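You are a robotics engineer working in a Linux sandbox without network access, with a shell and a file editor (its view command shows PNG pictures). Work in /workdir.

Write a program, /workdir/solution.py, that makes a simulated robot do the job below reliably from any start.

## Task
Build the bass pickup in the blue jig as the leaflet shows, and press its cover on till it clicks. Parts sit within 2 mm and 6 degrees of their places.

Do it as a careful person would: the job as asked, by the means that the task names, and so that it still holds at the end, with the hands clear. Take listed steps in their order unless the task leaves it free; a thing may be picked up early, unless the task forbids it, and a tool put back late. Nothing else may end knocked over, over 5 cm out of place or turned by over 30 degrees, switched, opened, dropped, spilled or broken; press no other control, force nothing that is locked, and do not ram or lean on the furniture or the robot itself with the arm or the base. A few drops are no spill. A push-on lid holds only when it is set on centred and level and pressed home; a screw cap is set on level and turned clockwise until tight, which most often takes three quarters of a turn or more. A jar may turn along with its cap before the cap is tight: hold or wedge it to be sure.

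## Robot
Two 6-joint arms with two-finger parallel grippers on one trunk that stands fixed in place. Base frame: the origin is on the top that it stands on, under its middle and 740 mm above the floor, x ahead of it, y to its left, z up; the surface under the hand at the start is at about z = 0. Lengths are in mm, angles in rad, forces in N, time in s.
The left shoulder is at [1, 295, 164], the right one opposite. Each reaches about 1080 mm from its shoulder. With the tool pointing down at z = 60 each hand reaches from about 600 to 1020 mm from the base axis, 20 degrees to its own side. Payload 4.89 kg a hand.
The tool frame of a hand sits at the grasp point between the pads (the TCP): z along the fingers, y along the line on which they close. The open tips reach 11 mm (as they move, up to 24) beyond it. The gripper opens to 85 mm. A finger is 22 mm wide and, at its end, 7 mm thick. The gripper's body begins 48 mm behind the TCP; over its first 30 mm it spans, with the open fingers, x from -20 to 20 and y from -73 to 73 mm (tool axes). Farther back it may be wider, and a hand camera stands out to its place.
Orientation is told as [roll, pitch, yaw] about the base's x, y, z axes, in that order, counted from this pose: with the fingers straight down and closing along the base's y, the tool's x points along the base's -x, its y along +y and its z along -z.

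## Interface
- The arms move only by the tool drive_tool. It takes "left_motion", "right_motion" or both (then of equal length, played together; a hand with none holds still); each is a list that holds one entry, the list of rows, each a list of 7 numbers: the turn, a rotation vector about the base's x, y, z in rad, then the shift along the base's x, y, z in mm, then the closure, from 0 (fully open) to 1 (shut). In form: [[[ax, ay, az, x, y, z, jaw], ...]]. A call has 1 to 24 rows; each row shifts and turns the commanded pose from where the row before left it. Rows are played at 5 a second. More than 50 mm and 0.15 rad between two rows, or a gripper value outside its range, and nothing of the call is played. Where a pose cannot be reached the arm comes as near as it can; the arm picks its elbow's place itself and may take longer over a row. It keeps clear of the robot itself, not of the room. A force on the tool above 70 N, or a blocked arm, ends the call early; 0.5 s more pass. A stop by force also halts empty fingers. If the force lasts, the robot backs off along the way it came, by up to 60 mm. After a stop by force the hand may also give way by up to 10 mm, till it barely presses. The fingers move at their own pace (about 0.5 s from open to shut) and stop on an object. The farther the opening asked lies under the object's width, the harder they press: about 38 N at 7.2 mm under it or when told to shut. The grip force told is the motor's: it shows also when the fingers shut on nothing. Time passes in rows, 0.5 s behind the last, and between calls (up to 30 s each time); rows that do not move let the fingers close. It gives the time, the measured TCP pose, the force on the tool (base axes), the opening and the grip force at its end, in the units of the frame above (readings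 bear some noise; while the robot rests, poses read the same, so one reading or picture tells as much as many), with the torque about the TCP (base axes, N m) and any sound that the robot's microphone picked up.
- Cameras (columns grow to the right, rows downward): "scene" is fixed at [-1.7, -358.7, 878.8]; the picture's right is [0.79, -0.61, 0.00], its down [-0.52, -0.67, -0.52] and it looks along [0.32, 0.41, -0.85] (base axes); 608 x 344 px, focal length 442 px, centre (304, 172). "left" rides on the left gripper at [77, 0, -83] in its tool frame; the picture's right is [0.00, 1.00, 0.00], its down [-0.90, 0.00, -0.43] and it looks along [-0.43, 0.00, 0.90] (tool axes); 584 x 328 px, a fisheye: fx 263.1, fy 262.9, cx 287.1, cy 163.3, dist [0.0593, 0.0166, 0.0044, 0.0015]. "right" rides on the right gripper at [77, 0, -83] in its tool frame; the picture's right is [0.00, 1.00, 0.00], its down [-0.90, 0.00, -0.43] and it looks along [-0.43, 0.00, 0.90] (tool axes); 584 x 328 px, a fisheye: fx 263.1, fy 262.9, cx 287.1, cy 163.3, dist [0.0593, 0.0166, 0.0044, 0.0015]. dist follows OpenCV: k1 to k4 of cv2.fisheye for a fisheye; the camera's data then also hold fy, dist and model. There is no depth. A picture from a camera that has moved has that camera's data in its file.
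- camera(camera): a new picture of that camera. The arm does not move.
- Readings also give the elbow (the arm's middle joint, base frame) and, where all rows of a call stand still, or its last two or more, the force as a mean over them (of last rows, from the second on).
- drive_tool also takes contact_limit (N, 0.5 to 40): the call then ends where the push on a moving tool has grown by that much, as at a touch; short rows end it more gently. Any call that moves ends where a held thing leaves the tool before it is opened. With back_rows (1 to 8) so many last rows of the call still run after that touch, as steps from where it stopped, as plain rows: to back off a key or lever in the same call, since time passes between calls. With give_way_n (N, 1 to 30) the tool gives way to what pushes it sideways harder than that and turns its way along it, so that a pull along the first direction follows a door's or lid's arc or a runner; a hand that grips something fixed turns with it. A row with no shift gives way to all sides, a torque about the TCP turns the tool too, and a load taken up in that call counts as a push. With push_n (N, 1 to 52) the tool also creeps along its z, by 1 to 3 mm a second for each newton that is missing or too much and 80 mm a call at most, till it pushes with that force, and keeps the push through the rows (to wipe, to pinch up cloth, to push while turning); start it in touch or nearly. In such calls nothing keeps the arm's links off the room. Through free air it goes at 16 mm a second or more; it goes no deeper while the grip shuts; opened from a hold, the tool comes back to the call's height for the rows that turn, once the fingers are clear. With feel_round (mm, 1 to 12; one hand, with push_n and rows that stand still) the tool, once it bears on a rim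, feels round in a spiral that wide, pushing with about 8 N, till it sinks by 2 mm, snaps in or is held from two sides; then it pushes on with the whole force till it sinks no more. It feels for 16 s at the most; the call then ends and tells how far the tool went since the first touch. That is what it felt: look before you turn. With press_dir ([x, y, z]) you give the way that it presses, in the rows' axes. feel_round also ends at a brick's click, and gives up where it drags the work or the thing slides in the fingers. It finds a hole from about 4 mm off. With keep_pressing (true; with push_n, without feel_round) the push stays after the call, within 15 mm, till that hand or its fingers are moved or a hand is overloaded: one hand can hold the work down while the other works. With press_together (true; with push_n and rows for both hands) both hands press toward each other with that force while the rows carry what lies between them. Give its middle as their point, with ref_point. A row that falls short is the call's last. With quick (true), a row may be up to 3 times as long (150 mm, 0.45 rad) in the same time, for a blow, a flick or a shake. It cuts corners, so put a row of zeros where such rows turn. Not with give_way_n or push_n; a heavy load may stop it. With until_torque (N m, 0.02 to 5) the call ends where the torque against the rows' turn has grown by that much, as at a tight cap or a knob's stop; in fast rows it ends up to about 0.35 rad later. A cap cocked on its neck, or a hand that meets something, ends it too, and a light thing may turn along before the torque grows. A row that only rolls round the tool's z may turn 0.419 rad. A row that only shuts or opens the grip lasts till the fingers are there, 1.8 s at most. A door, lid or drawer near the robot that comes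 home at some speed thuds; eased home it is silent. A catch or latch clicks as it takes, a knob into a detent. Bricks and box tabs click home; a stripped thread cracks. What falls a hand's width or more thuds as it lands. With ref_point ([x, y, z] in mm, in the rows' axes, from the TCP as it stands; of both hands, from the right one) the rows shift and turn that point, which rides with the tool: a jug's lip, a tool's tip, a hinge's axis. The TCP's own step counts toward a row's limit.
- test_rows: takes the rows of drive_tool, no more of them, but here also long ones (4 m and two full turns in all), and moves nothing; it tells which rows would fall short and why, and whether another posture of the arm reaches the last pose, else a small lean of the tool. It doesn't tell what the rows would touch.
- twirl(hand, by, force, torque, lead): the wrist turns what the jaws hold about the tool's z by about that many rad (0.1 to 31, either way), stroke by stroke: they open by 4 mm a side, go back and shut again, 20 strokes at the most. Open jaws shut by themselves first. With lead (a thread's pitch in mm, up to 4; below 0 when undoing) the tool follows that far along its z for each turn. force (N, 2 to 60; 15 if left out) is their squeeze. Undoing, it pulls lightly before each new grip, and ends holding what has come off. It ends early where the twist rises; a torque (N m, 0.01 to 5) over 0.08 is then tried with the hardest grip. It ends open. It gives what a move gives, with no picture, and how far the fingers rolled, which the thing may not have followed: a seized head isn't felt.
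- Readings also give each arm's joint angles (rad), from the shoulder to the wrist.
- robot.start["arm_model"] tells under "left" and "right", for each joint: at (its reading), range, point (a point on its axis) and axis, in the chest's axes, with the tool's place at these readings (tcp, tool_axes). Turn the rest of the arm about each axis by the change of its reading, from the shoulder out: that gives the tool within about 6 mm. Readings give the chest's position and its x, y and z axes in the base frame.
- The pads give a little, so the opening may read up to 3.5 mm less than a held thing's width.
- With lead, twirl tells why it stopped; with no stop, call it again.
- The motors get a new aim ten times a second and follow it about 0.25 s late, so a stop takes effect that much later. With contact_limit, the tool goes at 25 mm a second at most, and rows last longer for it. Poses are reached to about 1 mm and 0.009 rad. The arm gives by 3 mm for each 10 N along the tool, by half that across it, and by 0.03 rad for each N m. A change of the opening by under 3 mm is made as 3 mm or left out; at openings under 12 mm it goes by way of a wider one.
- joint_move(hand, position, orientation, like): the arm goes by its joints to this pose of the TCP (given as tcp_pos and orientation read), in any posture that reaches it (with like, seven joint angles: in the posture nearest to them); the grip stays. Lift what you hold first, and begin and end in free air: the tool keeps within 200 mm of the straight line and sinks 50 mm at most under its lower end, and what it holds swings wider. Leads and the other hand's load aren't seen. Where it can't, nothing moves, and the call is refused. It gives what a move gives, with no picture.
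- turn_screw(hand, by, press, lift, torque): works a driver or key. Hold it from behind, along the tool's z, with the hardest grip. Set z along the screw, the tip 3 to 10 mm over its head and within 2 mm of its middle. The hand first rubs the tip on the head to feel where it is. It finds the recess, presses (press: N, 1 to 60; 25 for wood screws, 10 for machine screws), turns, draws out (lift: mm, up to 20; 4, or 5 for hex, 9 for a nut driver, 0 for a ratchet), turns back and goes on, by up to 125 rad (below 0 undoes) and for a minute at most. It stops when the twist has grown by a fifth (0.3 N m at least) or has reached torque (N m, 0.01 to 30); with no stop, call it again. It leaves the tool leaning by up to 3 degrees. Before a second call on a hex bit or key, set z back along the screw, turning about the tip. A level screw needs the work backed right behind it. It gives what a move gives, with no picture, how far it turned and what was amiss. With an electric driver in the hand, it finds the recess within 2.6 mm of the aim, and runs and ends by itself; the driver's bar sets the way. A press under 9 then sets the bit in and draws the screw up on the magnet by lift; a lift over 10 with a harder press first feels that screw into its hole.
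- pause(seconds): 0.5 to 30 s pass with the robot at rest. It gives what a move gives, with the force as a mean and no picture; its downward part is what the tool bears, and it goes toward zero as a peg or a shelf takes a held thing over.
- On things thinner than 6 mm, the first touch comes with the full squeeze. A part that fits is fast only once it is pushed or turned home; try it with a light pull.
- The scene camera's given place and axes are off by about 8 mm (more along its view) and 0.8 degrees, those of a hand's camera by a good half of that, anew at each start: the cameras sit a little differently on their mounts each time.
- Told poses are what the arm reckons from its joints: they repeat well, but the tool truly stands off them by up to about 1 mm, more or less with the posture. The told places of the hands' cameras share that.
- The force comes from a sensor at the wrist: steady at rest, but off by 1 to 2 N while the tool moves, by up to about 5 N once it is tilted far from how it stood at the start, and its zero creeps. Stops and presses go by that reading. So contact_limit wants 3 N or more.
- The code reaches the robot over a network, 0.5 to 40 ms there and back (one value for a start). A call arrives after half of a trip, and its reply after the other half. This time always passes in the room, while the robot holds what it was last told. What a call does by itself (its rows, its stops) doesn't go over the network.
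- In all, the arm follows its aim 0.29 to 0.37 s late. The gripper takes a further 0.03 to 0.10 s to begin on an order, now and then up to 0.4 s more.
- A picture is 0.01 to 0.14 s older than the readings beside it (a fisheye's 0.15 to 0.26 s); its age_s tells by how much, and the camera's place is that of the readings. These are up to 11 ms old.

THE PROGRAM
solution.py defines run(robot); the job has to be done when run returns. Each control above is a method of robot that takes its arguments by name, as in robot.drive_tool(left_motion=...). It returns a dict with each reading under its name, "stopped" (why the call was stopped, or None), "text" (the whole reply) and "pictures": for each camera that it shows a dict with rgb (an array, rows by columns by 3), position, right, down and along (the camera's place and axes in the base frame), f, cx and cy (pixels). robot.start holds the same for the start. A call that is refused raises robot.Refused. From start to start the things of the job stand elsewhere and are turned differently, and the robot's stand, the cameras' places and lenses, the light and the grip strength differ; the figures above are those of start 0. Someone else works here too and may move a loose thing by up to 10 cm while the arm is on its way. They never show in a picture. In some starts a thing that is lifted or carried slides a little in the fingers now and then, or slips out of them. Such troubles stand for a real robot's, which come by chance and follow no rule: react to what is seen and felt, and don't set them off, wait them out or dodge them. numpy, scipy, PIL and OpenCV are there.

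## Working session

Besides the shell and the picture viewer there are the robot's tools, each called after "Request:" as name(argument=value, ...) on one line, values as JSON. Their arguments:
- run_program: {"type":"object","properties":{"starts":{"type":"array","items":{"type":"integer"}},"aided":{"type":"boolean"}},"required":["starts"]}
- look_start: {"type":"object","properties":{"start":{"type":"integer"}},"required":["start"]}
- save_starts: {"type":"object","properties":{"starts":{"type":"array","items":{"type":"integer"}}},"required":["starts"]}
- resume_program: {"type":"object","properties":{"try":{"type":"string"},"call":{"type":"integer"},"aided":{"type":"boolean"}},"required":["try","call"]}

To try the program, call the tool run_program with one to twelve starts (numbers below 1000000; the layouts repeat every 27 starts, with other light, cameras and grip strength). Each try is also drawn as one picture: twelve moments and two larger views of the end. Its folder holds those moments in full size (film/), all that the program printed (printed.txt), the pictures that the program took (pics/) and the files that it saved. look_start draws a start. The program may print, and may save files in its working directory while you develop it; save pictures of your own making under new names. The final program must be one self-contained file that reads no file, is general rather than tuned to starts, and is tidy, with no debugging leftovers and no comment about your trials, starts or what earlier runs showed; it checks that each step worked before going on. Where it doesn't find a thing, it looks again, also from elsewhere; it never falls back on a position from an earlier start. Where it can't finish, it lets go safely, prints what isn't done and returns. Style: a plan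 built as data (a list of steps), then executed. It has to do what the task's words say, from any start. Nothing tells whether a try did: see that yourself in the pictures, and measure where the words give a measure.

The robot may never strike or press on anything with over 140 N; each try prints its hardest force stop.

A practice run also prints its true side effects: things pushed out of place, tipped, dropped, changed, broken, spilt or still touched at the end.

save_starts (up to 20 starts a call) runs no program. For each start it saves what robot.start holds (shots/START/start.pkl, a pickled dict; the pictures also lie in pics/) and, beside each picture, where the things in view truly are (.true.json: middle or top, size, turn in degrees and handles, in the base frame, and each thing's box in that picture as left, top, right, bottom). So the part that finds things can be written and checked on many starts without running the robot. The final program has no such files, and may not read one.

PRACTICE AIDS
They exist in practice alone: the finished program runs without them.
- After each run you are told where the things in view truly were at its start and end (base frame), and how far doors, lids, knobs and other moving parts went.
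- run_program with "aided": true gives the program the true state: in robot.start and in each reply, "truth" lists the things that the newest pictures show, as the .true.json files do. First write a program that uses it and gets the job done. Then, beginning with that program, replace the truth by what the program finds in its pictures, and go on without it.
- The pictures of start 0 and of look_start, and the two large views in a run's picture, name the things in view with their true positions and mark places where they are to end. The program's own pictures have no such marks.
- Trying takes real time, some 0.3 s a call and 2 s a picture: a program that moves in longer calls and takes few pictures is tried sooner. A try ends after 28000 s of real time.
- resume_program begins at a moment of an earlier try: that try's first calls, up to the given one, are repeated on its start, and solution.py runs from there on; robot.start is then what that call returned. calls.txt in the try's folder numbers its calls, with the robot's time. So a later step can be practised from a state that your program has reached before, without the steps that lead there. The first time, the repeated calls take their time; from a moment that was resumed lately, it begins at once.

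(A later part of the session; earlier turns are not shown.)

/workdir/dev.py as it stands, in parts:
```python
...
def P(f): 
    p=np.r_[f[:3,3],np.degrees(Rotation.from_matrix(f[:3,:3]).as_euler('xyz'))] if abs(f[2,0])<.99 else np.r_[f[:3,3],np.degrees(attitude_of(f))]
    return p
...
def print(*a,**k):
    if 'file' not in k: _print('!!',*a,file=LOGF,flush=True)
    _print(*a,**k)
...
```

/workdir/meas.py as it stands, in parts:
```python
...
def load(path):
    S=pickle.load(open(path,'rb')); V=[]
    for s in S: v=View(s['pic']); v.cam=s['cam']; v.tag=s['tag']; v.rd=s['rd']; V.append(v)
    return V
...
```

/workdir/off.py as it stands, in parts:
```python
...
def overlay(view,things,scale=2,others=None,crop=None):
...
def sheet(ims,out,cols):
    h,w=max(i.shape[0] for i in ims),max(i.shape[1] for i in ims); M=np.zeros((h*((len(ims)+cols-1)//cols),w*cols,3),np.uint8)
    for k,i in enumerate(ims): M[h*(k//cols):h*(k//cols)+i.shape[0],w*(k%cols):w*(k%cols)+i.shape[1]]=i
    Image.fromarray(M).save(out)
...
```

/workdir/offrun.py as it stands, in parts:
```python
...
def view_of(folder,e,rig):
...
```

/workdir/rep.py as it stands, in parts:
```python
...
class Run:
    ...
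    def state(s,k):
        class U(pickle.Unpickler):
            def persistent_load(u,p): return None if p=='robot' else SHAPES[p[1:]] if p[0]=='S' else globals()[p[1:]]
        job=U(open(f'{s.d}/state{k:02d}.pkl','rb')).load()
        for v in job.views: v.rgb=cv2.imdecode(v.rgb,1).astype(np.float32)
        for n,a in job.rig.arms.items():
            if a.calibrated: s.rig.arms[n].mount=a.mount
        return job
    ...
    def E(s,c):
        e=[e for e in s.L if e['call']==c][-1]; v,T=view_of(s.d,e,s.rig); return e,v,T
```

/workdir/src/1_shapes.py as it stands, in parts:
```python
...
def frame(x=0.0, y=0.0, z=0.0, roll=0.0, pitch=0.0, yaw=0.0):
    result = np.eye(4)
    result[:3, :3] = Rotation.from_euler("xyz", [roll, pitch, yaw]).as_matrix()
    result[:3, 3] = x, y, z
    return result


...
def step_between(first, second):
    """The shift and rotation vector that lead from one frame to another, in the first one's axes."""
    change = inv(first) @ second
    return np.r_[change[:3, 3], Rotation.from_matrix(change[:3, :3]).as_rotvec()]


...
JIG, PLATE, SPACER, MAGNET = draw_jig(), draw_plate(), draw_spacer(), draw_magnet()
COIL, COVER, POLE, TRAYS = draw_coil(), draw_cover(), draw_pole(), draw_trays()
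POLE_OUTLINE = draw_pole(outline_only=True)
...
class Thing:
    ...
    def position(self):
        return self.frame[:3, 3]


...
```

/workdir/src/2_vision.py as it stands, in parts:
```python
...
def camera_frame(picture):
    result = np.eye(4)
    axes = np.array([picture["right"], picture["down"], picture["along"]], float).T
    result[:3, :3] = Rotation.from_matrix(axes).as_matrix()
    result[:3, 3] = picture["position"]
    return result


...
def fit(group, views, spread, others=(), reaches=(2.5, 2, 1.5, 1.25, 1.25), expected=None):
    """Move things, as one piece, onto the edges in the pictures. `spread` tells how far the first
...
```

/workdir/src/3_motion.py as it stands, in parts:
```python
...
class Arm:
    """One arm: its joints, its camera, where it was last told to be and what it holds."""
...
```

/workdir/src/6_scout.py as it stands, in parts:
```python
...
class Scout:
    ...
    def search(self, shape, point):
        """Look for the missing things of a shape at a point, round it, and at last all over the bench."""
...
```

```bash
cd /workdir && cat > t39.py <<'E'
import glob,re,numpy as np
np.set_printoptions(suppress=True,precision=1,linewidth=200)
def nums(s): return [float(x) for x in re.findall(r'-?\d+\.?\d*(?:e-?\d+)?',s)]
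for d in sorted(glob.glob('runs/016_start*')):
    T=open(d+'/log.txt').read()
    for k in range(7,17):
        m=re.search(rf'^== {k} .*?(?=^== |\Z)',T,re.S|re.M)
        if not m: continue
        L=m[0].splitlines(); i=[j for j,l in enumerate(L) if l.startswith(' insert')][-1]
        s=[l for l in L if l.startswith(' sight')]; g=nums(s[-1].split('grip')[1]); g0=nums(s[-2].split('grip')[1])
        sg=1 if abs(g[-1])<90 else -1
        e=np.array(nums(L[i].split('err')[1])[:3]); e[:2]*=sg
        gs=nums([l for l in L if l.startswith(' gauge')][-1])
        fe=[j for j,l in enumerate(L) if 'fe=3.5' in l]
        a=''
        if fe:
            p0=np.array(nums(L[fe[0]-1].split('->')[1])[:6]); p1=np.array(nums(L[fe[0]].split('->')[1])[:6]); y=p0[5]/1000
            dd=p1[:3]-p0[:3]; a=f'feel {np.array([dd[0]*np.cos(y)+dd[1]*np.sin(y),-dd[0]*np.sin(y)+dd[1]*np.cos(y),dd[2]])} '+L[fe[0]].split('): ')[1][:28]
        print(d[-2:],k,'sg',sg,'grip',np.array(g[:5]),'gauge',gs[0],'err',e,'INJ' if 'INJECT' in m[0] else '',a,'jigd',np.array(g[7:9])-g0[7:9])
E
python t39.py
```

```text
58 7 sg -1 grip [ -0.5   0.2 -29.3  -0.   -0.6] gauge -0.15 err [-0.3  0.2  0.3]   jigd [-0.2 -0.1]
58 8 sg -1 grip [  1.1   0.3 -29.1  -0.   -0.5] gauge 0.98 err [-3.9 -1.   0.4] INJ feel [ -2.4  -1.  -13.1] it sank and bears again, or  jigd [-0.4 -0.2]
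58 9 sg -1 grip [  0.2   0.2 -28.5   0.   -0.3] gauge 0.68 err [-1.3 -1.   1.3]  feel [ -1.4  -0.9 -12.9] it sank and bears again, or  jigd [-0.4 -0.3]
58 10 sg -1 grip [ -0.1   0.3 -29.6  -0.   -0.2] gauge 0.27 err [-2.5 -0.3  0.3]  feel [ -2.5  -0.1 -12.4] it sank and bears again, or  jigd [-0.1 -0.1]
58 11 sg -1 grip [  0.2   0.3 -28.2  -0.  -12. ] gauge -0.2 err [-0.  -0.7  2.6]   jigd [-0.  0.]
58 12 sg -1 grip [ -1.4   0.3 -29.   -0.  -12.1] gauge -1.02 err [0.  0.1 2. ]   jigd [-0.3  0.3]
58 13 sg -1 grip [  2.6   0.2 -29.1   0.   -0.8] gauge 2.21 err [-0.1  0.9 -1. ] INJ feel [ -1.9   3.  -14.4] it sank and bears again, or  jigd [-0.3  0.3]
58 14 sg -1 grip [  0.4   0.2 -29.1  -0.    0.2] gauge 0.6 err [-3.  -1.8  0.1]  feel [ -3.2  -1.8 -12.9] it sank and bears again, or  jigd [-0.3  0.1]
58 15 sg -1 grip [  0.4   0.2 -28.6   0.    0.1] gauge 0.15 err [-3.4  1.8  7.5]  feel [-3.9  1.7 -5.9] it sank and bears again, or  jigd [ 0.2 -0.1]
58 16 sg -1 grip [  0.    0.2 -29.   -0.   -0.3] gauge 0.53 err [ 0.4 -0.5  0.3]   jigd [-0.2 -0. ]
68 7 sg -1 grip [  0.2   0.4 -29.1   0.   -0.4] gauge -0.17 err [0.2 0.  0.5]   jigd [ 0.2 -0.2]
68 8 sg -1 grip [ -0.4   0.4 -28.5   0.   -0.2] gauge -0.08 err [-1.6  0.2  0.5] INJ  jigd [-0.1  0.3]
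68 9 sg -1 grip [  0.3   0.4 -28.7   0.   -0.1] gauge -0.15 err [-0.6 -0.3  0.8]   jigd [-0.2  0.1]
68 10 sg -1 grip [  0.2   0.4 -28.7   0.   -0.1] gauge -0.01 err [ 0.1 -0.   0.3]   jigd [ 0.2 -0.1]
68 11 sg -1 grip [  0.3   0.4 -28.6   0.    0.1] gauge 0.12 err [-2.   3.9  0.6]  feel [ -2.3   4.4 -12.3] it sank and bears again, or  jigd [0.  0.2]
68 12 sg -1 grip [  0.1   0.4 -29.    0.   -0.1] gauge 0.19 err [0.9 1.7 0.5]  feel [  0.8   1.7 -11.3] it sank and bears again, or  jigd [ 0.2 -0.2]
68 13 sg -1 grip [  0.3   0.3 -28.9  -0.   -0.2] gauge 0.11 err [-0.2 -0.5  0.4] INJ feel [ -1.7   1.1 -13. ] it sank and bears again, or  jigd [ 0.2 -0.2]
68 14 sg -1 grip [  1.    0.3 -28.9  -0.   -0.5] gauge 0.17 err [0.2 0.2 0.3]   jigd [-0.2 -0.1]
68 15 sg -1 grip [ -0.6   0.4 -29.2   0.   -0.2] gauge 0.15 err [ 1.1 -0.4  0.1]  feel [  1.1  -0.7 -12.5] it sank and bears again, or  jigd [ 0.  -0.1]
68 16 sg 1 grip [ -1.3   0.4 -29.   -0.   -0.4] gauge -0.87 err [-0.4  0.4  0.5]   jigd [-0.1  0.2]
74 7 sg 1 grip [ -0.7   0.2 -29.   -0.   -0.4] gauge -0.34 err [-0.7 -0.2  0.2]  feel [ -0.6  -0.4 -12.2] it sank and bears again, or  jigd [-0.4  0.1]
74 8 sg 1 grip [ -1.1   0.2 -29.2  -0.   -0.2] gauge -0.82 err [-1.   0.8  0.1] INJ feel [ -2.5   0.5 -13.3] it sank and bears again, or  jigd [-0.2  0.6]
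74 9 sg 1 grip [ -0.1   0.2 -28.9  -0.   -0.4] gauge 0.02 err [-2.6 -0.  -0.1]  feel [ -2.7  -0.1 -13.2] it sank and bears again, or  jigd [-0.3  0.4]
74 10 sg 1 grip [ -1.    0.2 -29.2  -0.   -0.1] gauge -0.5 err [-1.8  0.4  0.5]  feel [ -2.    0.8 -13.2] it sank and bears again, or  jigd [-0.1  0.2]
74 11 sg 1 grip [  0.2   0.2 -29.1   0.  -11.4] gauge 0.09 err [-0.1  0.1  1.9]   jigd [0.1 0.1]
74 12 sg 1 grip [ -1.4   0.2 -29.   -0.   -0.3] gauge -1.25 err [-2.4 -0.   1.6]  feel [ -2.8  -0.  -13.1] it sank and bears again, or  jigd [ 0.2 -0.3]
74 13 sg 1 grip [ -1.4   0.2 -28.4  -0.  -11.9] gauge -1.34 err [-1.5  1.1  3. ] INJ  jigd [-0.1  0.1]
74 14 sg 1 grip [ -0.7   0.2 -29.   -0.  -11.9] gauge -0.26 err [-0.1 -0.9  2.1]  feel [ -1.   -1.5 -11.3] it sank and bears again, or  jigd [-0.2  0. ]
74 15 sg 1 grip [ -0.6   0.2 -28.5   0.  -11.4] gauge -0.7 err [-0.2  0.2  2.5]   jigd [-0.1  0.2]
74 16 sg 1 grip [  0.3   0.3 -29.    0.   -0.4] gauge 0.26 err [-1.8 -0.3 -0.1]  feel [ -2.2  -0.8 -13.5] it sank and bears again, or  jigd [-0.   0.6]
75 7 sg 1 grip [  0.1   0.  -29.    0.   -0.8] gauge 0.04 err [ 0.1 -0.   0.3]   jigd [-0.1 -0.4]
75 8 sg 1 grip [  0.1   0.1 -29.2   0.   -0.5] gauge -0.12 err [ 0.9  0.9 -0.2] INJ feel [ -0.9   1.4 -13.3] it sank and bears again, or  jigd [ 0.2 -0.1]
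75 9 sg 1 grip [  0.   -0.  -28.6  -0.   -0.7] gauge -0.18 err [-0.1  0.3  0. ]   jigd [ 0.1 -0.2]
75 10 sg 1 grip [ -1.1   0.1 -28.9   0.  -11.8] gauge -0.43 err [ 0.1 -0.3  1.8]   jigd [-0.1  0.3]
75 11 sg 1 grip [  1.   -0.  -28.9  -0.   -0.3] gauge 0.12 err [-0.4 -0.3  0.4]   jigd [-0.   0.1]
75 12 sg 1 grip [ -0.2   0.1 -29.3  -0.   -0.6] gauge -0.01 err [0.1 0.  0.2]   jigd [0.3 0.2]
75 13 sg 1 grip [ -2.    0.  -29.    0.  -11.9] gauge -1.71 err [-0.2  0.7  1.6] INJ feel [  1.3  -1.8 -11.8] it sank and bears again, or  jigd [ 0. -0.]
75 14 sg 1 grip [  0.1   0.1 -28.8   0.  -11.8] gauge -0.05 err [-0.7 -0.3  1.6]   jigd [0.2 0.2]
75 15 sg 1 grip [ -0.3   0.1 -29.4  -0.   -0.6] gauge 0.16 err [-0.1 -0.4  0.2]   jigd [ 0.4 -0.1]
75 16 sg 1 grip [  0.    0.1 -29.4  -0.   -0.4] gauge 0.76 err [-0.2 -0.7 -0. ]   jigd [-0.1 -0. ]
77 7 sg 1 grip [  0.8  -0.1 -28.5  -0.   -0.1] gauge 0.98 err [0.2 0.4 0.4]   jigd [-0.3  0. ]
77 8 sg 1 grip [  0.5   0.  -29.4  -0.    0.5] gauge 0.58 err [-0.7 -0.3  0.1] INJ feel [ -2.9  -0.5 -13.1] it sank and bears again, or  jigd [-0.3 -0. ]
77 9 sg 1 grip [  0.4  -0.1 -28.8  -0.   -0.1] gauge 0.51 err [ 0.1 -0.2  0.6]   jigd [ 0.1 -0. ]
77 10 sg 1 grip [  0.8  -0.  -29.2  -0.   -0.4] gauge 0.57 err [-0.2  0.1  0.6]   jigd [ 0.2 -0.2]
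77 11 sg 1 grip [  1.2  -0.1 -28.7  -0.   -0.5] gauge 0.6 err [-0.2  0.1  0.8]   jigd [0.  0.2]
77 12 sg 1 grip [  1.4   0.1 -28.9  -0.  -11.9] gauge 1.72 err [ 0.3 -0.2  1.1]   jigd [0. 0.]
77 13 sg 1 grip [  0.4   0.1 -29.   -0.    0. ] gauge 1.1 err [-1.4  0.4  0.3] INJ feel [ -0.   -1.2 -13.1] it sank and bears again, or  jigd [-0.2 -0.1]
77 14 sg 1 grip [ -0.5   0.  -29.   -0.  -11.7] gauge -0.58 err [-0.  -0.2  1.9]   jigd [-0.   0.4]
77 15 sg 1 grip [  1.3   0.1 -28.6  -0.  -12.3] gauge 1.2 err [0.1 0.4 1.9]   jigd [0.  0.1]
77 16 sg 1 grip [  1.7   0.1 -29.4  -0.    0.3] gauge 1.49 err [0.1 0.1 4.7]   jigd [-0.  -0.2]
78 7 sg 1 grip [ -0.1  -0.1 -29.2  -0.   -0.2] gauge -0.25 err [ 0.1 -0.2  0.1]   jigd [-0.2  0.2]
78 8 sg 1 grip [  0.5   0.  -28.6  -0.    0.1] gauge 0.21 err [-1.1  0.8 -0.1] INJ feel [ -3.9   0.3 -13.3] it sank and bears again, or  jigd [-0.1  0.2]
78 9 sg 1 grip [ -0.2  -0.  -29.4   0.    0.1] gauge 0.31 err [ 0.6 -0.3  0.3]   jigd [-0.3 -0. ]
78 10 sg 1 grip [  0.7   0.  -28.9  -0.   -0.1] gauge 0.67 err [-0.3  0.   0.5]   jigd [-0.4  0.1]
78 11 sg 1 grip [ -0.4   0.1 -29.1   0.    0. ] gauge -0.26 err [ 0.3 -0.5  0.3]   jigd [-0.3 -0.2]
78 12 sg 1 grip [  1.5   0.  -29.6  -0.   -0.6] gauge 0.44 err [ 0.  -0.1 -0. ]   jigd [-0.  -0.1]
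78 13 sg 1 grip [ -0.3   0.  -28.8  -0.   -0.3] gauge -0.22 err [-0.2  1.3 -0.2] INJ feel [  1.3  -0.  -13. ] it sank and bears again, or  jigd [ 0.1 -0.2]
78 14 sg 1 grip [ -1.3   0.1 -29.2   0.  -12. ] gauge -0.62 err [-0.7 -0.2  1.7]   jigd [-0.5 -0.1]
78 15 sg 1 grip [  0.8   0.  -29.2  -0.    0.2] gauge 1.09 err [-0.1 -0.   0.3]   jigd [ 0.  -0.5]Traceback (most recent call last):
  File "/workdir/t39.py", line 18, in <module>
    dd=p1[:3]-p0[:3]; a=f'feel {np.array([dd[0]*np.cos(y)+dd[1]*np.sin(y),-dd[0]*np.sin(y)+dd[1]*np.cos(y),dd[2]])} '+L[fe[0]].split('): ')[1][:28]
                                                                                                                      ~~~~~~~~~~~~~~~~~~~~~^^^
IndexError: list index out of range
```

```bash
cd /workdir && cat > t40.py <<'E'
from rep import *
import re
ims=[]
for d,ks in (('016_start74',(9,10,16)),('016_start58',(10,14,15)),('016_start77',(9,10,11))):
    R=Run(d); T=open(R.d+'/log.txt').read()
    for k in ks:
        m=re.search(rf'^== {k} .*?(?=^== |\Z)',T,re.S|re.M)[0]
        cs=[int(x) for x in re.findall(r' sight #(\d+)',m)][-2:]
        for c in cs:
            e,v,Th=R.E(c); held=[t for t in Th if t.held][0]; o=Thing(POLE_OUTLINE,held.frame)
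            v.rgb=(255*(v.rgb/255)**.7)
            coils=[t for t in Th if t.built and t.shape is COIL]
            ims.append(overlay(v,[o]+coils,5,others=[],crop=(held.position-[0,0,5],30)))
sheet(ims,'v/a.png',6)
E
python t40.py
```

```text
(no output)
```

View /workdir/v/a.png

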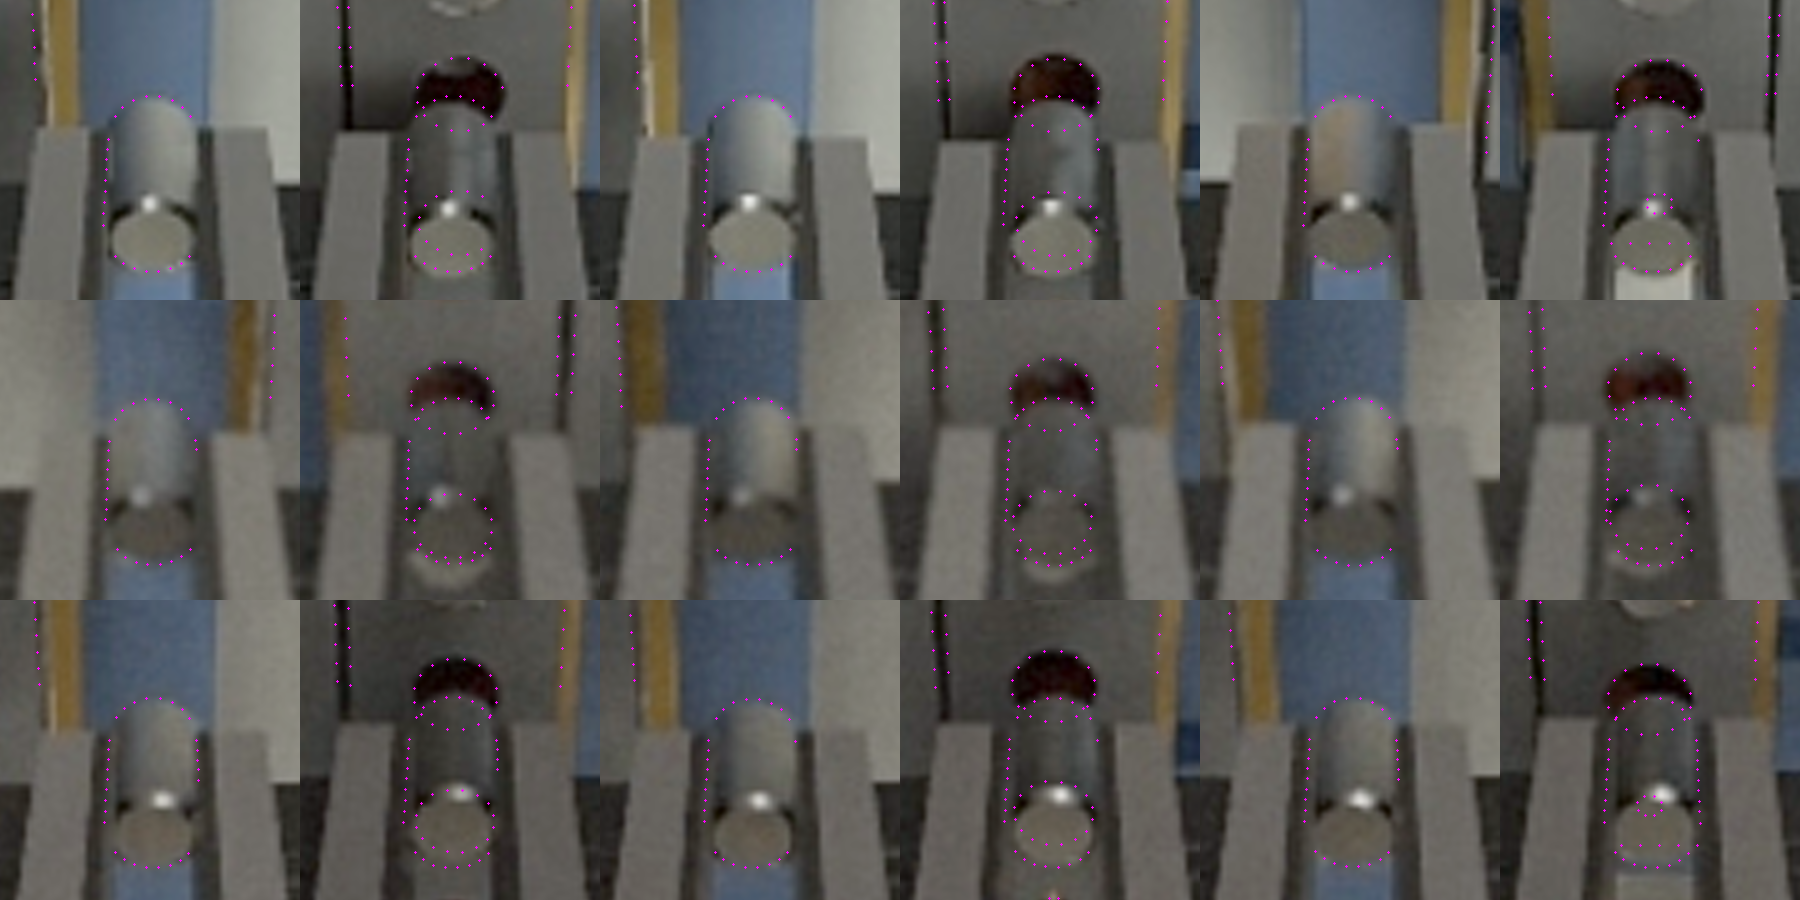

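```bash
cd /workdir && cat > t41.py <<'E'
from rep import *
for d in ('58','68','74','75','77','78'):
    R=Run('016_start'+d); out={}
    for e in R.L:
        if e['tag']!='seat': continue
        v,T=view_of(R.d,e,R.rig); B=[t for t in T if t.built]; jig=B[0]
        others=[t for t in T if t.position[2]>20 or t is jig]
        z0=jig.position[2]
        j=Thing(JIG,jig.frame); fit([j],[v],(2,2,3,.002,.002,.02),[t for t in others if t is not jig])
        out.setdefault('jig',[]).append(j.position[2])
        for t in others:
            if t.shape in(COIL,SPACER,PLATE) and (t.shape is COIL or len(others)<7):
                c=Thing(t.shape,t.frame); o=[x for x in others if x is not t]
                fit([c],[v],(2,2,3,.002,.002,.02),o)
                out.setdefault(t.shape.name,[]).append(c.position[2]-t.position[2]+z0)
    print(d,{k:(round(float(np.median(x)),2),round(float(np.std(x)),2),len(x)) for k,x in out.items()})
    T=open(R.d+'/log.txt').read().splitlines(); D=[]
    for e in R.L:
        if e['tag']=='sight':
            v,_=view_of(R.d,e,R.rig); l=[x for x in T if x.startswith(f"   #{e['call']-1} ")][0]
            D.append(v.hand[:3,3]-np.array(l.split('-> [')[1].split(']')[0].split(),float))
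    D=np.array(D); print('   moved after reply',abs(D).mean(0),abs(D).max(0))
E
python t41.py
```

```text
58 {'jig': (-0.1, 0.25, 18), 'baseplate': (0.42, 0.3, 5), 'spacer': (0.58, 0.25, 7), 'coil': (0.78, 0.51, 25)}
   moved after reply [0.16 0.22 0.11] [0.47 0.52 0.37]
68 {'jig': (-0.51, 0.32, 18), 'baseplate': (0.1, 0.23, 5), 'spacer': (0.42, 0.21, 7), 'coil': (0.36, 0.58, 25)}
   moved after reply [0.31 0.23 0.14] [0.65 0.5  0.41]
74 {'jig': (-0.37, 0.17, 18), 'baseplate': (-0.84, 0.1, 5), 'spacer': (-0.17, 0.21, 7), 'coil': (0.66, 0.43, 25)}
   moved after reply [0.14 0.34 0.12] [0.36 0.61 0.39]
75 {'jig': (-0.47, 0.15, 18), 'baseplate': (-1.05, 0.13, 5), 'spacer': (-0.19, 0.38, 7), 'coil': (0.47, 0.45, 25)}
   moved after reply [0.55 0.15 0.13] [0.97 0.63 0.39]
77 {'jig': (-0.4, 0.17, 18), 'baseplate': (-0.39, 0.35, 5), 'spacer': (0.03, 0.17, 7), 'coil': (0.55, 0.31, 25)}
   moved after reply [0.14 0.35 0.16] [0.4  0.82 0.42]
78 {'jig': (-0.11, 0.27, 17), 'baseplate': (-0.23, 0.4, 5), 'spacer': (0.05, 0.28, 7), 'coil': (0.76, 0.31, 23)}
   moved after reply [0.27 0.28 0.27] [1.   0.76 0.58]
```

```bash
cd /workdir && cat > t42.py <<'E'
from rep import *
for d in ('58','68','74','75','77','78'):
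    R=Run('016_start'+d); job=R.state(7); cam=job.rig.arms['right'].camera
    T=open(R.d+'/log.txt').read().splitlines(); D=[]
    for e in R.L:
        if e['arm']=='right':
            l=[x for x in T if x.startswith(f"   #{e['call']-1} ")]
            if not l: continue
            l=l[0]; p=np.array(l.split('-> [')[1].split(']')[0].split(),float); o=np.array(l.split('-> [')[1].split('[')[1].split(']')[0].split(),float)/1000
            D.append(step_between(frame(*p,*o),camera_frame(e['pic'])@inv(cam))*[1,1,1,1e3,1e3,1e3])
    D=np.array(D); print(d,'cam',P(cam),'mean',D.mean(0),'std',D.std(0),len(D))
for s in range(5):
    st=pickle.load(open(f'shots/{s}/start.pkl','rb')); print(st['right_tcp_pos'],st['right_orientation'],st['pictures']['right']['position'],st['pictures']['right']['along'],P(Arm('right',st).camera))
print(json.load(open('runs/016_start58/pics/000_right.json')))
E
python t42.py
```

```text
58 cam [-76.8   -0.04  84.   154.49  -0.06  90.02] mean [-0.09 -0.01 -0.13 -0.11 -0.18 -0.22] std [0.25 0.18 0.18 0.85 0.83 1.21] 91
68 cam [-77.     0.4   84.   154.48   0.03  89.96] mean [ 0.03 -0.28 -0.25  1.15  1.09  0.65] std [0.15 0.17 0.16 1.   0.89 0.71] 79
74 cam [-77.33   0.    83.75 154.52  -0.04  89.97] mean [ 0.39  0.03  0.11 -0.76 -0.14  0.54] std [0.2  0.15 0.14 0.69 0.61 0.63] 74
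75 cam [-76.9    0.1   84.   154.54   0.01  89.93] mean [-0.05 -0.16 -0.13  0.05  0.15  0.07] std [0.2  0.15 0.18 0.71 0.56 0.6 ] 75
77 cam [-76.7   -0.03  84.2  154.51  -0.04  90.01] mean [-0.28  0.02 -0.5  -1.13 -0.13  0.21] std [0.16 0.16 0.15 0.62 0.7  0.62] 74
78 cam [-76.7   -0.1   84.3  154.55  -0.04  90.  ] mean [-0.09 -0.03 -0.23 -0.28 -1.8  -0.75] std [0.18 0.15 0.18 0.75 0.6  0.67] 93
[424.1, -213.4, 300.3] [0.0, 0.0, 0.0] [ 347.3 -213.3  384. ] [ 0.43  0.   -0.9 ] [-76.8    0.1   83.7  154.42  -0.07  90.03]
[559.6, -381.0, 276.2] [-0.001, 0.0, 0.0] [ 482.7 -380.7  359.9] [ 0.43 -0.   -0.9 ] [-76.9    0.22  83.7  154.47   0.03  89.99]
[361.5, -141.4, 315.1] [0.004, 0.0, 0.0] [ 284.7 -142.   398.7] [ 0.43  0.   -0.9 ] [-76.8   -0.27  83.6  154.56   0.05  90.  ]
[411.0, -237.9, 314.9] [0.0, -0.002, 0.0] [ 334.1 -238.   398.8] [ 0.43 -0.   -0.9 ] [-76.73  -0.1   84.05 154.55   0.05  90.03]
[515.2, -590.1, 259.5] [0.0, 0.0, 0.0] [ 438.  -590.2  343.6] [ 0.43  0.   -0.9 ] [-77.2   -0.1   84.1  154.55  -0.02  89.97]
{'position': [436.2, -584.4, 381.1], 'right': [-0.0004, 1.0, -0.0029], 'down': [0.9026, 0.0016, 0.4306], 'along': [0.4307, -0.0024, -0.9026], 'f': 263.1, 'cx': 287.1, 'cy': 163.3, 'fy': 262.9, 'dist': [0.0593, 0.0166, 0.0044, 0.0015], 'model': 'fisheye', 'age_s': 0.195}
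```

```bash
cd /workdir && cat > t43.py <<'E'
from rep import *
def tint(rgb):
    logs=np.log(cv2.GaussianBlur(np.float32(rgb),(0,0),1)[::3,::3].reshape(-1,3)+1)
    chroma=(logs-logs.mean(1,keepdims=True))[(logs.min(1)>4)&(logs.max(1)<5.5)]
    t=np.zeros(3)
    for r in (.2,.1,.06): t=np.median(chroma[norm(chroma-t,axis=1)<r],0)
    return t,(norm(chroma-t,axis=1)<.06).sum()/len(logs)
for d in sorted(glob.glob('runs/008_start*')+glob.glob('runs/016_start*')+glob.glob('runs/012_start*')):
    fs=[x for x in sorted(glob.glob(d+'/pics/*.png'),key=lambda f:int(f.split('/')[-1].split('_')[0])) if '/000_' not in x]
    o=[]
    for arm in('right','left'):
        f=[x for x in fs if arm in x]
        for g in [f'{d}/pics/000_{arm}.png']+f[:1]+f[3:4]:
            t,n=tint(np.array(Image.open(g).convert('RGB'))); o.append(f'{t[2]-t[0]:5.2f},{t[1]:5.2f}({n:.1f})')
        o.append('|')
    print(d[5:],' '.join(o))
E
python t43.py
```

```text
008_start27 -0.10, 0.02(0.6) -0.09, 0.02(0.5) -0.09, 0.02(0.6) | -0.11, 0.01(0.5) |
008_start28 -0.22, 0.01(0.5) -0.22, 0.01(0.5) -0.20, 0.01(0.6) | -0.17, 0.03(0.6) |
008_start31 -0.11, 0.01(0.6) -0.11, 0.01(0.4) -0.11, 0.02(0.5) | -0.09, 0.03(0.5) |
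008_start39 -0.09, 0.03(0.5) -0.09, 0.03(0.5) -0.09, 0.03(0.6) | -0.15, 0.02(0.5) |
008_start41 -0.15, 0.03(0.5) -0.15, 0.04(0.4) -0.13, 0.04(0.6) | -0.11, 0.03(0.6) |
008_start44 -0.11, 0.04(0.5) -0.11, 0.04(0.4) -0.08, 0.04(0.5) | -0.22, 0.03(0.6) |
008_start46 -0.24, 0.02(0.5) -0.22, 0.02(0.4) -0.20, 0.02(0.5) | -0.30, 0.03(0.5) |
008_start47 -0.17, 0.02(0.5) -0.17, 0.02(0.5) -0.15, 0.02(0.6) | -0.11, 0.02(0.5) |
008_start50 -0.09, 0.01(0.5) -0.09, 0.01(0.4) -0.07, 0.01(0.6) | -0.16, 0.01(0.6) |
008_start52 -0.12, 0.01(0.5) -0.10, 0.01(0.4) -0.08, 0.01(0.5) | -0.17, 0.03(0.5) |
012_start1 -0.05, 0.03(0.6) -0.06, 0.04(0.4) -0.05, 0.04(0.6) | -0.08, 0.03(0.5) |
012_start12 -0.14, 0.03(0.5) -0.13, 0.03(0.4) -0.13, 0.02(0.6) | -0.18, 0.02(0.5) |
012_start19 -0.13, 0.01(0.6) -0.14, 0.01(0.5) -0.13, 0.01(0.6) | -0.15, 0.01(0.5) -0.14, 0.01(0.3) -0.13, 0.01(0.5) |
012_start7 -0.10, 0.02(0.5) -0.10, 0.02(0.4) -0.10, 0.02(0.5) | -0.17, 0.03(0.5) |
016_start56 -0.05, 0.04(0.6) -0.04, 0.04(0.4) -0.01, 0.04(0.6) | -0.12, 0.03(0.5) |
016_start57 -0.11, 0.02(0.5) -0.12, 0.02(0.4) -0.10, 0.02(0.5) | -0.18, 0.02(0.5) |
016_start58 -0.10, 0.02(0.5) -0.11, 0.03(0.5) -0.11, 0.03(0.5) | -0.15, 0.02(0.5) |
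016_start62 -0.11, 0.03(0.4) -0.12, 0.03(0.5) -0.13, 0.03(0.4) | -0.09, 0.04(0.4) |
016_start64 -0.20, 0.01(0.5) -0.18, 0.01(0.5) -0.18, 0.02(0.4) | -0.14, 0.03(0.6) |
016_start65 -0.18, 0.03(0.5) -0.17, 0.03(0.4) -0.16, 0.03(0.5) | -0.23, 0.03(0.5) |
016_start68 -0.04, 0.02(0.6) -0.01, 0.02(0.5)  0.01, 0.02(0.5) | -0.10, 0.02(0.5) |
016_start72 -0.13, 0.02(0.5) -0.12, 0.02(0.4) -0.10, 0.02(0.5) | -0.18, 0.03(0.6) -0.14, 0.03(0.3) -0.13, 0.03(0.5) |
016_start74 -0.08, 0.03(0.6) -0.05, 0.03(0.4) -0.03, 0.03(0.6) | -0.05, 0.03(0.5) -0.03, 0.03(0.4) -0.03, 0.03(0.5) |
016_start75 -0.07, 0.01(0.5) -0.07, 0.01(0.5) -0.06, 0.01(0.5) | -0.16, 0.01(0.5) |
016_start77 -0.13, 0.02(0.5) -0.14, 0.02(0.4) -0.11, 0.02(0.6) | -0.16, 0.03(0.6) |
016_start78 -0.18, 0.02(0.5) -0.17, 0.03(0.4) -0.15, 0.03(0.5) | -0.21, 0.03(0.5) -0.15, 0.03(0.3) -0.15, 0.03(0.5) |
```

```bash
cd /workdir && for s in 68 75; do sed -n '/^== 17/,$p' runs/016_start$s/log.txt | cut -c1-210 | grep -E 'sight|insert|co=36|co=11|co=8|tamp|seat|confirm|heard'; echo; done; tail -5 runs/016_start75/log.txt | cut -c1-250;  tail -7 runs/016_start57/log.txt | cut -c1-250; for s in 58 68 74 77 78; do tail -3 runs/016_start$s/log.txt | grep '#' | cut -c1-200; done
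```

```text
 confirm #576 cover True [420.53 -60.47   7.62   0.08   0.14  91.36] 0.89
 sight #585 grip [ -0.24   0.35 -34.13   0.     0.09  -0.04] ag 0.74 jig [269.53 169.73  -0.02   0.    -0.    -9.6 ] 0.79 off seat [-0.94  0.58 46.27  0.03  0.03 -0.13]
 sight #587 grip [ -0.23   0.32 -33.92   0.02   0.03   0.01] ag 0.85 jig [269.26 169.5   -0.15  -0.     0.    -9.64] 0.71 off seat [-0.2   0.12 11.92  0.04 -0.04 -0.06]
   #592 r n9 d [ 0.    0.   -7.73] co=8 -> [270.  169.2  70.6] [   4   -4 -182] F [-0.8  0.1  2.4] w 56.4 STOP 
   #593 r n9 d [ 0.    0.   -7.43] co=11 -> [269.6 168.7  70.9] [  -3   -2 -180] F [-0.2  0.7  1.6] w 56.4 STOP 
 insert False (0, 0) err [-0.09  0.53  6.73] [-0.15 -0.09 -0.11] lowest 0.0
 sight #595 grip [ -0.25   0.3  -33.83   0.     0.05  -0.02] ag 0.86 jig [269.65 169.62  -0.21  -0.    -0.    -9.58] 0.71 off seat [-0.55 -0.3  11.2  -0.19 -0.04 -0.19]
   #600 r n9 d [ 0.    0.   -7.98] co=8 -> [269.5 168.7  70.9] [   5   -2 -180] F [ 0.  -0.3  1.1] w 56.4 STOP 
   #601 r n9 d [ 0.    0.   -7.88] co=11 -> [269.9 168.5  70.8] [   7   -2 -180] F [-0.3  0.   2.1] w 56.4 STOP 
 insert False (0, 0) err [-0.01  0.17  6.78] [ 0.41 -0.06 -0.22] lowest 0.0
 sight #603 grip [ -0.18   0.37 -33.86  -0.    -0.01  -0.01] ag 0.81 jig [269.46 169.71  -0.2   -0.     0.    -9.65] 0.7 off seat [ 0.39 -0.32 10.37 -0.26  0.04 -0.13]
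   #608 r n9 d [ 0.    0.   -7.63] co=8 -> [270.8 168.8  70.5] [   7   -1 -181] F [-0.9 -0.7  3. ] w 56.4 STOP 
   #609 r n9 d [ 0.    0.   -7.43] co=11 -> [270.7 168.7  70.5] [   7    0 -180] F [-0.3  0.1  2.4] w 56.4 STOP 
 insert False (0.8, 0) err [1.04 0.53 6.43] [ 0.4  -0.01 -0.17] lowest 0.0
 sight #611 grip [ -0.2    0.32 -33.91  -0.01   0.11  -0.06] ag 0.79 jig [269.75 169.5   -0.08  -0.     0.01  -9.69] 0.7 off seat [-0.08 -0.39 11.1  -0.02 -0.08 -0.12]
   #616 r n9 d [ 0.    0.   -7.67] co=8 -> [269.1 168.5  70.9] [   0   -2 -180] F [-0.6 -0.7  1.5] w 56.4 STOP 
   #617 r n9 d [ 0.    0.   -7.67] co=11 -> [269.1 168.6  70.9] [   0   -2 -180] F [-0.3 -0.7  1.7] w 56.4 STOP 
 insert False (-0.8, 0) err [-0.8   0.27  6.67] [-0.   -0.02 -0.19] lowest 0.0
 sight #619 grip [ -0.19   0.34 -33.9   -0.01  -0.02  -0.02] ag 0.8 jig [269.49 169.68  -0.11  -0.     0.01  -9.66] 0.72 off seat [-0.08 -0.68 11.45 -0.   -0.13  0.34]
   #624 r n4 d [ 0.   0.  -2.5] co=8 -> [270.2 169.8  65.6] [   2   -2 -180] F [-0.3 -1.4  6.3] w 56.4  
 insert True (0, 0.7) err [0.3  1.52 1.4 ] [ 0.11 -0.14 -0.2 ] lowest 0.0
   #625 r n12 d [  0.   0. -16.] co=36.0 -> [270.6 169.6  61.5] [   2   -4 -179] F [-4.5 -9.2 33.5] w 56.4  ['heard: snap']
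 seat #631 True [ 0.26  0.16  0.    0.   -0.   -0.05] 0.85

 confirm #582 cover True [ 467.12 -119.5     7.85   -0.6     0.06   89.95] 0.96
 sight #591 grip [ -0.37   0.12 -31.05  -0.02   0.13  -0.07] ag 0.63 jig [319.03  92.03  -0.08  -0.    -0.01 125.27] 0.69 off seat [ 0.82  0.39 46.99  0.22  0.17 -0.07]
 sight #593 grip [ -0.77   0.07 -30.76   0.    -0.06  -0.08] ag 0.86 jig [318.64  92.43  -0.12  -0.     0.   125.28] 0.73 off seat [-0.57 -0.53 12.35 -0.16 -0.28 -0.08]
   #598 r n5 d [ 0.    0.   -3.06] co=8 -> [318.5  93.4  62.9] [  -2    4 2180] F [-0.5 -1.7  1.9] w 56.5 STOP 
   #599 r n4 d [ 0.    0.   -2.87] co=11 -> [318.5  93.5  62.7] [  -4    2 2180] F [-1.1 -2.6  8.1] w 56.5  
 insert True (0, 0) err [-0.02 -0.41  1.67] [-0.23  0.05 -0.05] lowest 0.0
   #600 r n12 d [  0.   0. -16.] co=36.0 -> [318.2  93.7  56.2] [  -4    2 2181] F [-5.1 -7.9 32.6] w 56.5  ['heard: snap']
 seat #606 True [-0.1  -0.21 -0.    0.    0.    0.  ] 0.88

 seat #606 True [-0.1  -0.21 -0.    0.    0.    0.  ] 0.88
!! The pickup is built and its cover is on.
   #607 r n24 d [  -3.02 -378.8   315.2 ]  -> [ 315.3 -285.9  418. ] [ 2  2 -3] F [ 0.2 -0.1  0.4] w 85.3  
   #608 r n2 d [ 0.    0.   81.43]  -> [ 315.3 -285.8  499.1] [ 4  2 -1] F [0.3 0.  0.2] w 85.3  
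END calls 608 cpu 196
   #18 r n21 d [-19.19   2.72   1.65]  -> [296.7 104.9 106.7] [    0   402 -2601] F [-0.4 -1.1  0.4] w 85.0  
   #21 r n23 d [102.85  92.85  -7.31]  -> [400.3 197.2 100.7] [ -4 497 897] F [ 0.5  0.2 -0.3] w 85.0  
   #24 r n13 d [-60.1  -17.1    2.66]  -> [339.6 179.5 102.7] [   0  103 1902] F [0.4 0.1 0.3] w 85.0  
!! Stopped: the right camera could not be calibrated
!! Not done: baseplate, far spacer, near spacer, far magnet, near magnet, far coil, near coil, far pole piece 1, far pole piece 2, far pole piece 3, far pole piece 4, far pole piece 5, near pole piece 1, near pole piece 2, near pole piece 3, near pol
   #26 r n24 d [ -24.5  -465.89  357.1 ]  -> [339.7 179.7 193.1] [  -2  103 1901] F [ 0.7 -0.3  0.1] w 85.0  ['right hand out of reach, approached as far as the arm can: row 3 (row 3: the arm would meet the other arm; short by 22.0 mm and 0.0 rad)']
END calls 26 cpu 3
   #932 r n16 d [ -12.15 -249.36  399.44]  -> [ 314.2 -284.7  498.9] [0 2 2] F [ 0.   1.1 -1.4] w 85.3  
   #632 r n21 d [  44.9  -454.55  392.91]  -> [ 315.3 -285.1  499. ] [ 0  5 -2] F [-0.2  0.5 -0.7] w 85.2  
   #738 r n19 d [   7.91 -371.17  391.3 ]  -> [ 315.2 -285.1  498.5] [ 2  1 -5] F [0.3 0.3 0.4] w 85.1  
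   #584 r n20 d [  16.   -424.95  399.71]  -> [ 314.7 -285.2  499.2] [ 2 -4  0] F [ 0.1 -0.3 -1. ] w 85.0  
   #827 r n23 d [ -74.63 -390.01  439.64]  -> [ 314.9 -285.5  499.4] [ 0 -5  0] F [-0.5 -0.8 -0.3] w 64.7  
```

```bash
cd /workdir && cat > t44.py <<'E'
from rep import *
ims=[]
for d in ('68','58','74','75','77','78'):
    R=Run('016_start'+d)
    for k in (7,12,17):
        job=R.state(k); b=job.built; pl=b['baseplate'].frame
        print(d,k,'plate in jig',P(inv(b['jig'].frame)@pl)[[0,1,5]],*[P(inv(pl@frame(y=y))@b[n].frame)[[0,1,5]] for n,y in(('far coil',12.5),('near coil',-12.5))])
    e=[e for e in R.L if e['tag']=='seat'][-2+(d=='78')]; v,T=view_of(R.d,e,R.rig)
    ims.append(overlay(v,[t for t in T if t.built],3,crop=(pl[:3,3]+[0,0,15],130))[:,150:-150])
sheet(ims,'v/a.png',4)
E
python t44.py
```

```text
68 7 plate in jig [-0.03  0.72  0.05] [-0.34  0.21  0.08] [-0.25 -0.02  0.05]
68 12 plate in jig [ 0.51 -0.19 -0.12] [-0.05  0.25  0.12] [-0.25 -0.02  0.05]
68 17 plate in jig [ 0.63 -0.95 -0.56] [-0.05  0.25  0.12] [-0.4   0.07  0.14]
58 7 plate in jig [-0.5   0.37 -0.04] [-0.57 -0.23  0.11] [-0.12 -0.63 -0.03]
58 12 plate in jig [ 0.43  0.88 -0.04] [-0.29  0.07  0.13] [-0.12 -0.63 -0.03]
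58 17 plate in jig [ 0.25  0.2  -0.27] [-0.29  0.07  0.13] [ 0.05 -0.46 -0.05]
74 7 plate in jig [ 0.35  0.65 -0.28] [ 0.38 -0.22  0.08] [ 0.56 -0.17  0.03]
74 12 plate in jig [ 0.05  1.04 -0.02] [0.29 0.12 0.02] [ 0.56 -0.17  0.03]
74 17 plate in jig [-0.09  0.88 -0.22] [0.29 0.12 0.02] [ 0.41  0.07 -0.04]
75 7 plate in jig [ 0.12 -0.6   0.1 ] [ 0.01 -0.25  0.  ] [-0.43 -0.39 -0.18]
75 12 plate in jig [ 0.26 -0.03 -0.46] [ 0.27  0.01 -0.07] [-0.43 -0.39 -0.18]
75 17 plate in jig [ 0.24 -0.02 -0.41] [ 0.27  0.01 -0.07] [-0.06 -0.41 -0.18]
77 7 plate in jig [0.06 0.57 0.04] [0.24 0.08 0.12] [-0.28 -0.32  0.07]
77 12 plate in jig [-0.04  0.67  0.22] [-0.05  0.24  0.07] [-0.28 -0.32  0.07]
77 17 plate in jig [-0.55  0.43 -0.  ] [-0.05  0.24  0.07] [-0.15 -0.17 -0.02]
78 7 plate in jig [-0.09 -0.09 -0.47] [ 0.06 -0.09  0.2 ] [-0.4  -0.73  0.02]
78 12 plate in jig [-0.24  0.67 -0.41] [0.13 0.01 0.17] [-0.4  -0.73  0.02]
78 17 plate in jig [-0.38  0.3  -0.38] [0.13 0.01 0.17] [-0.23 -0.3  -0.05]
```

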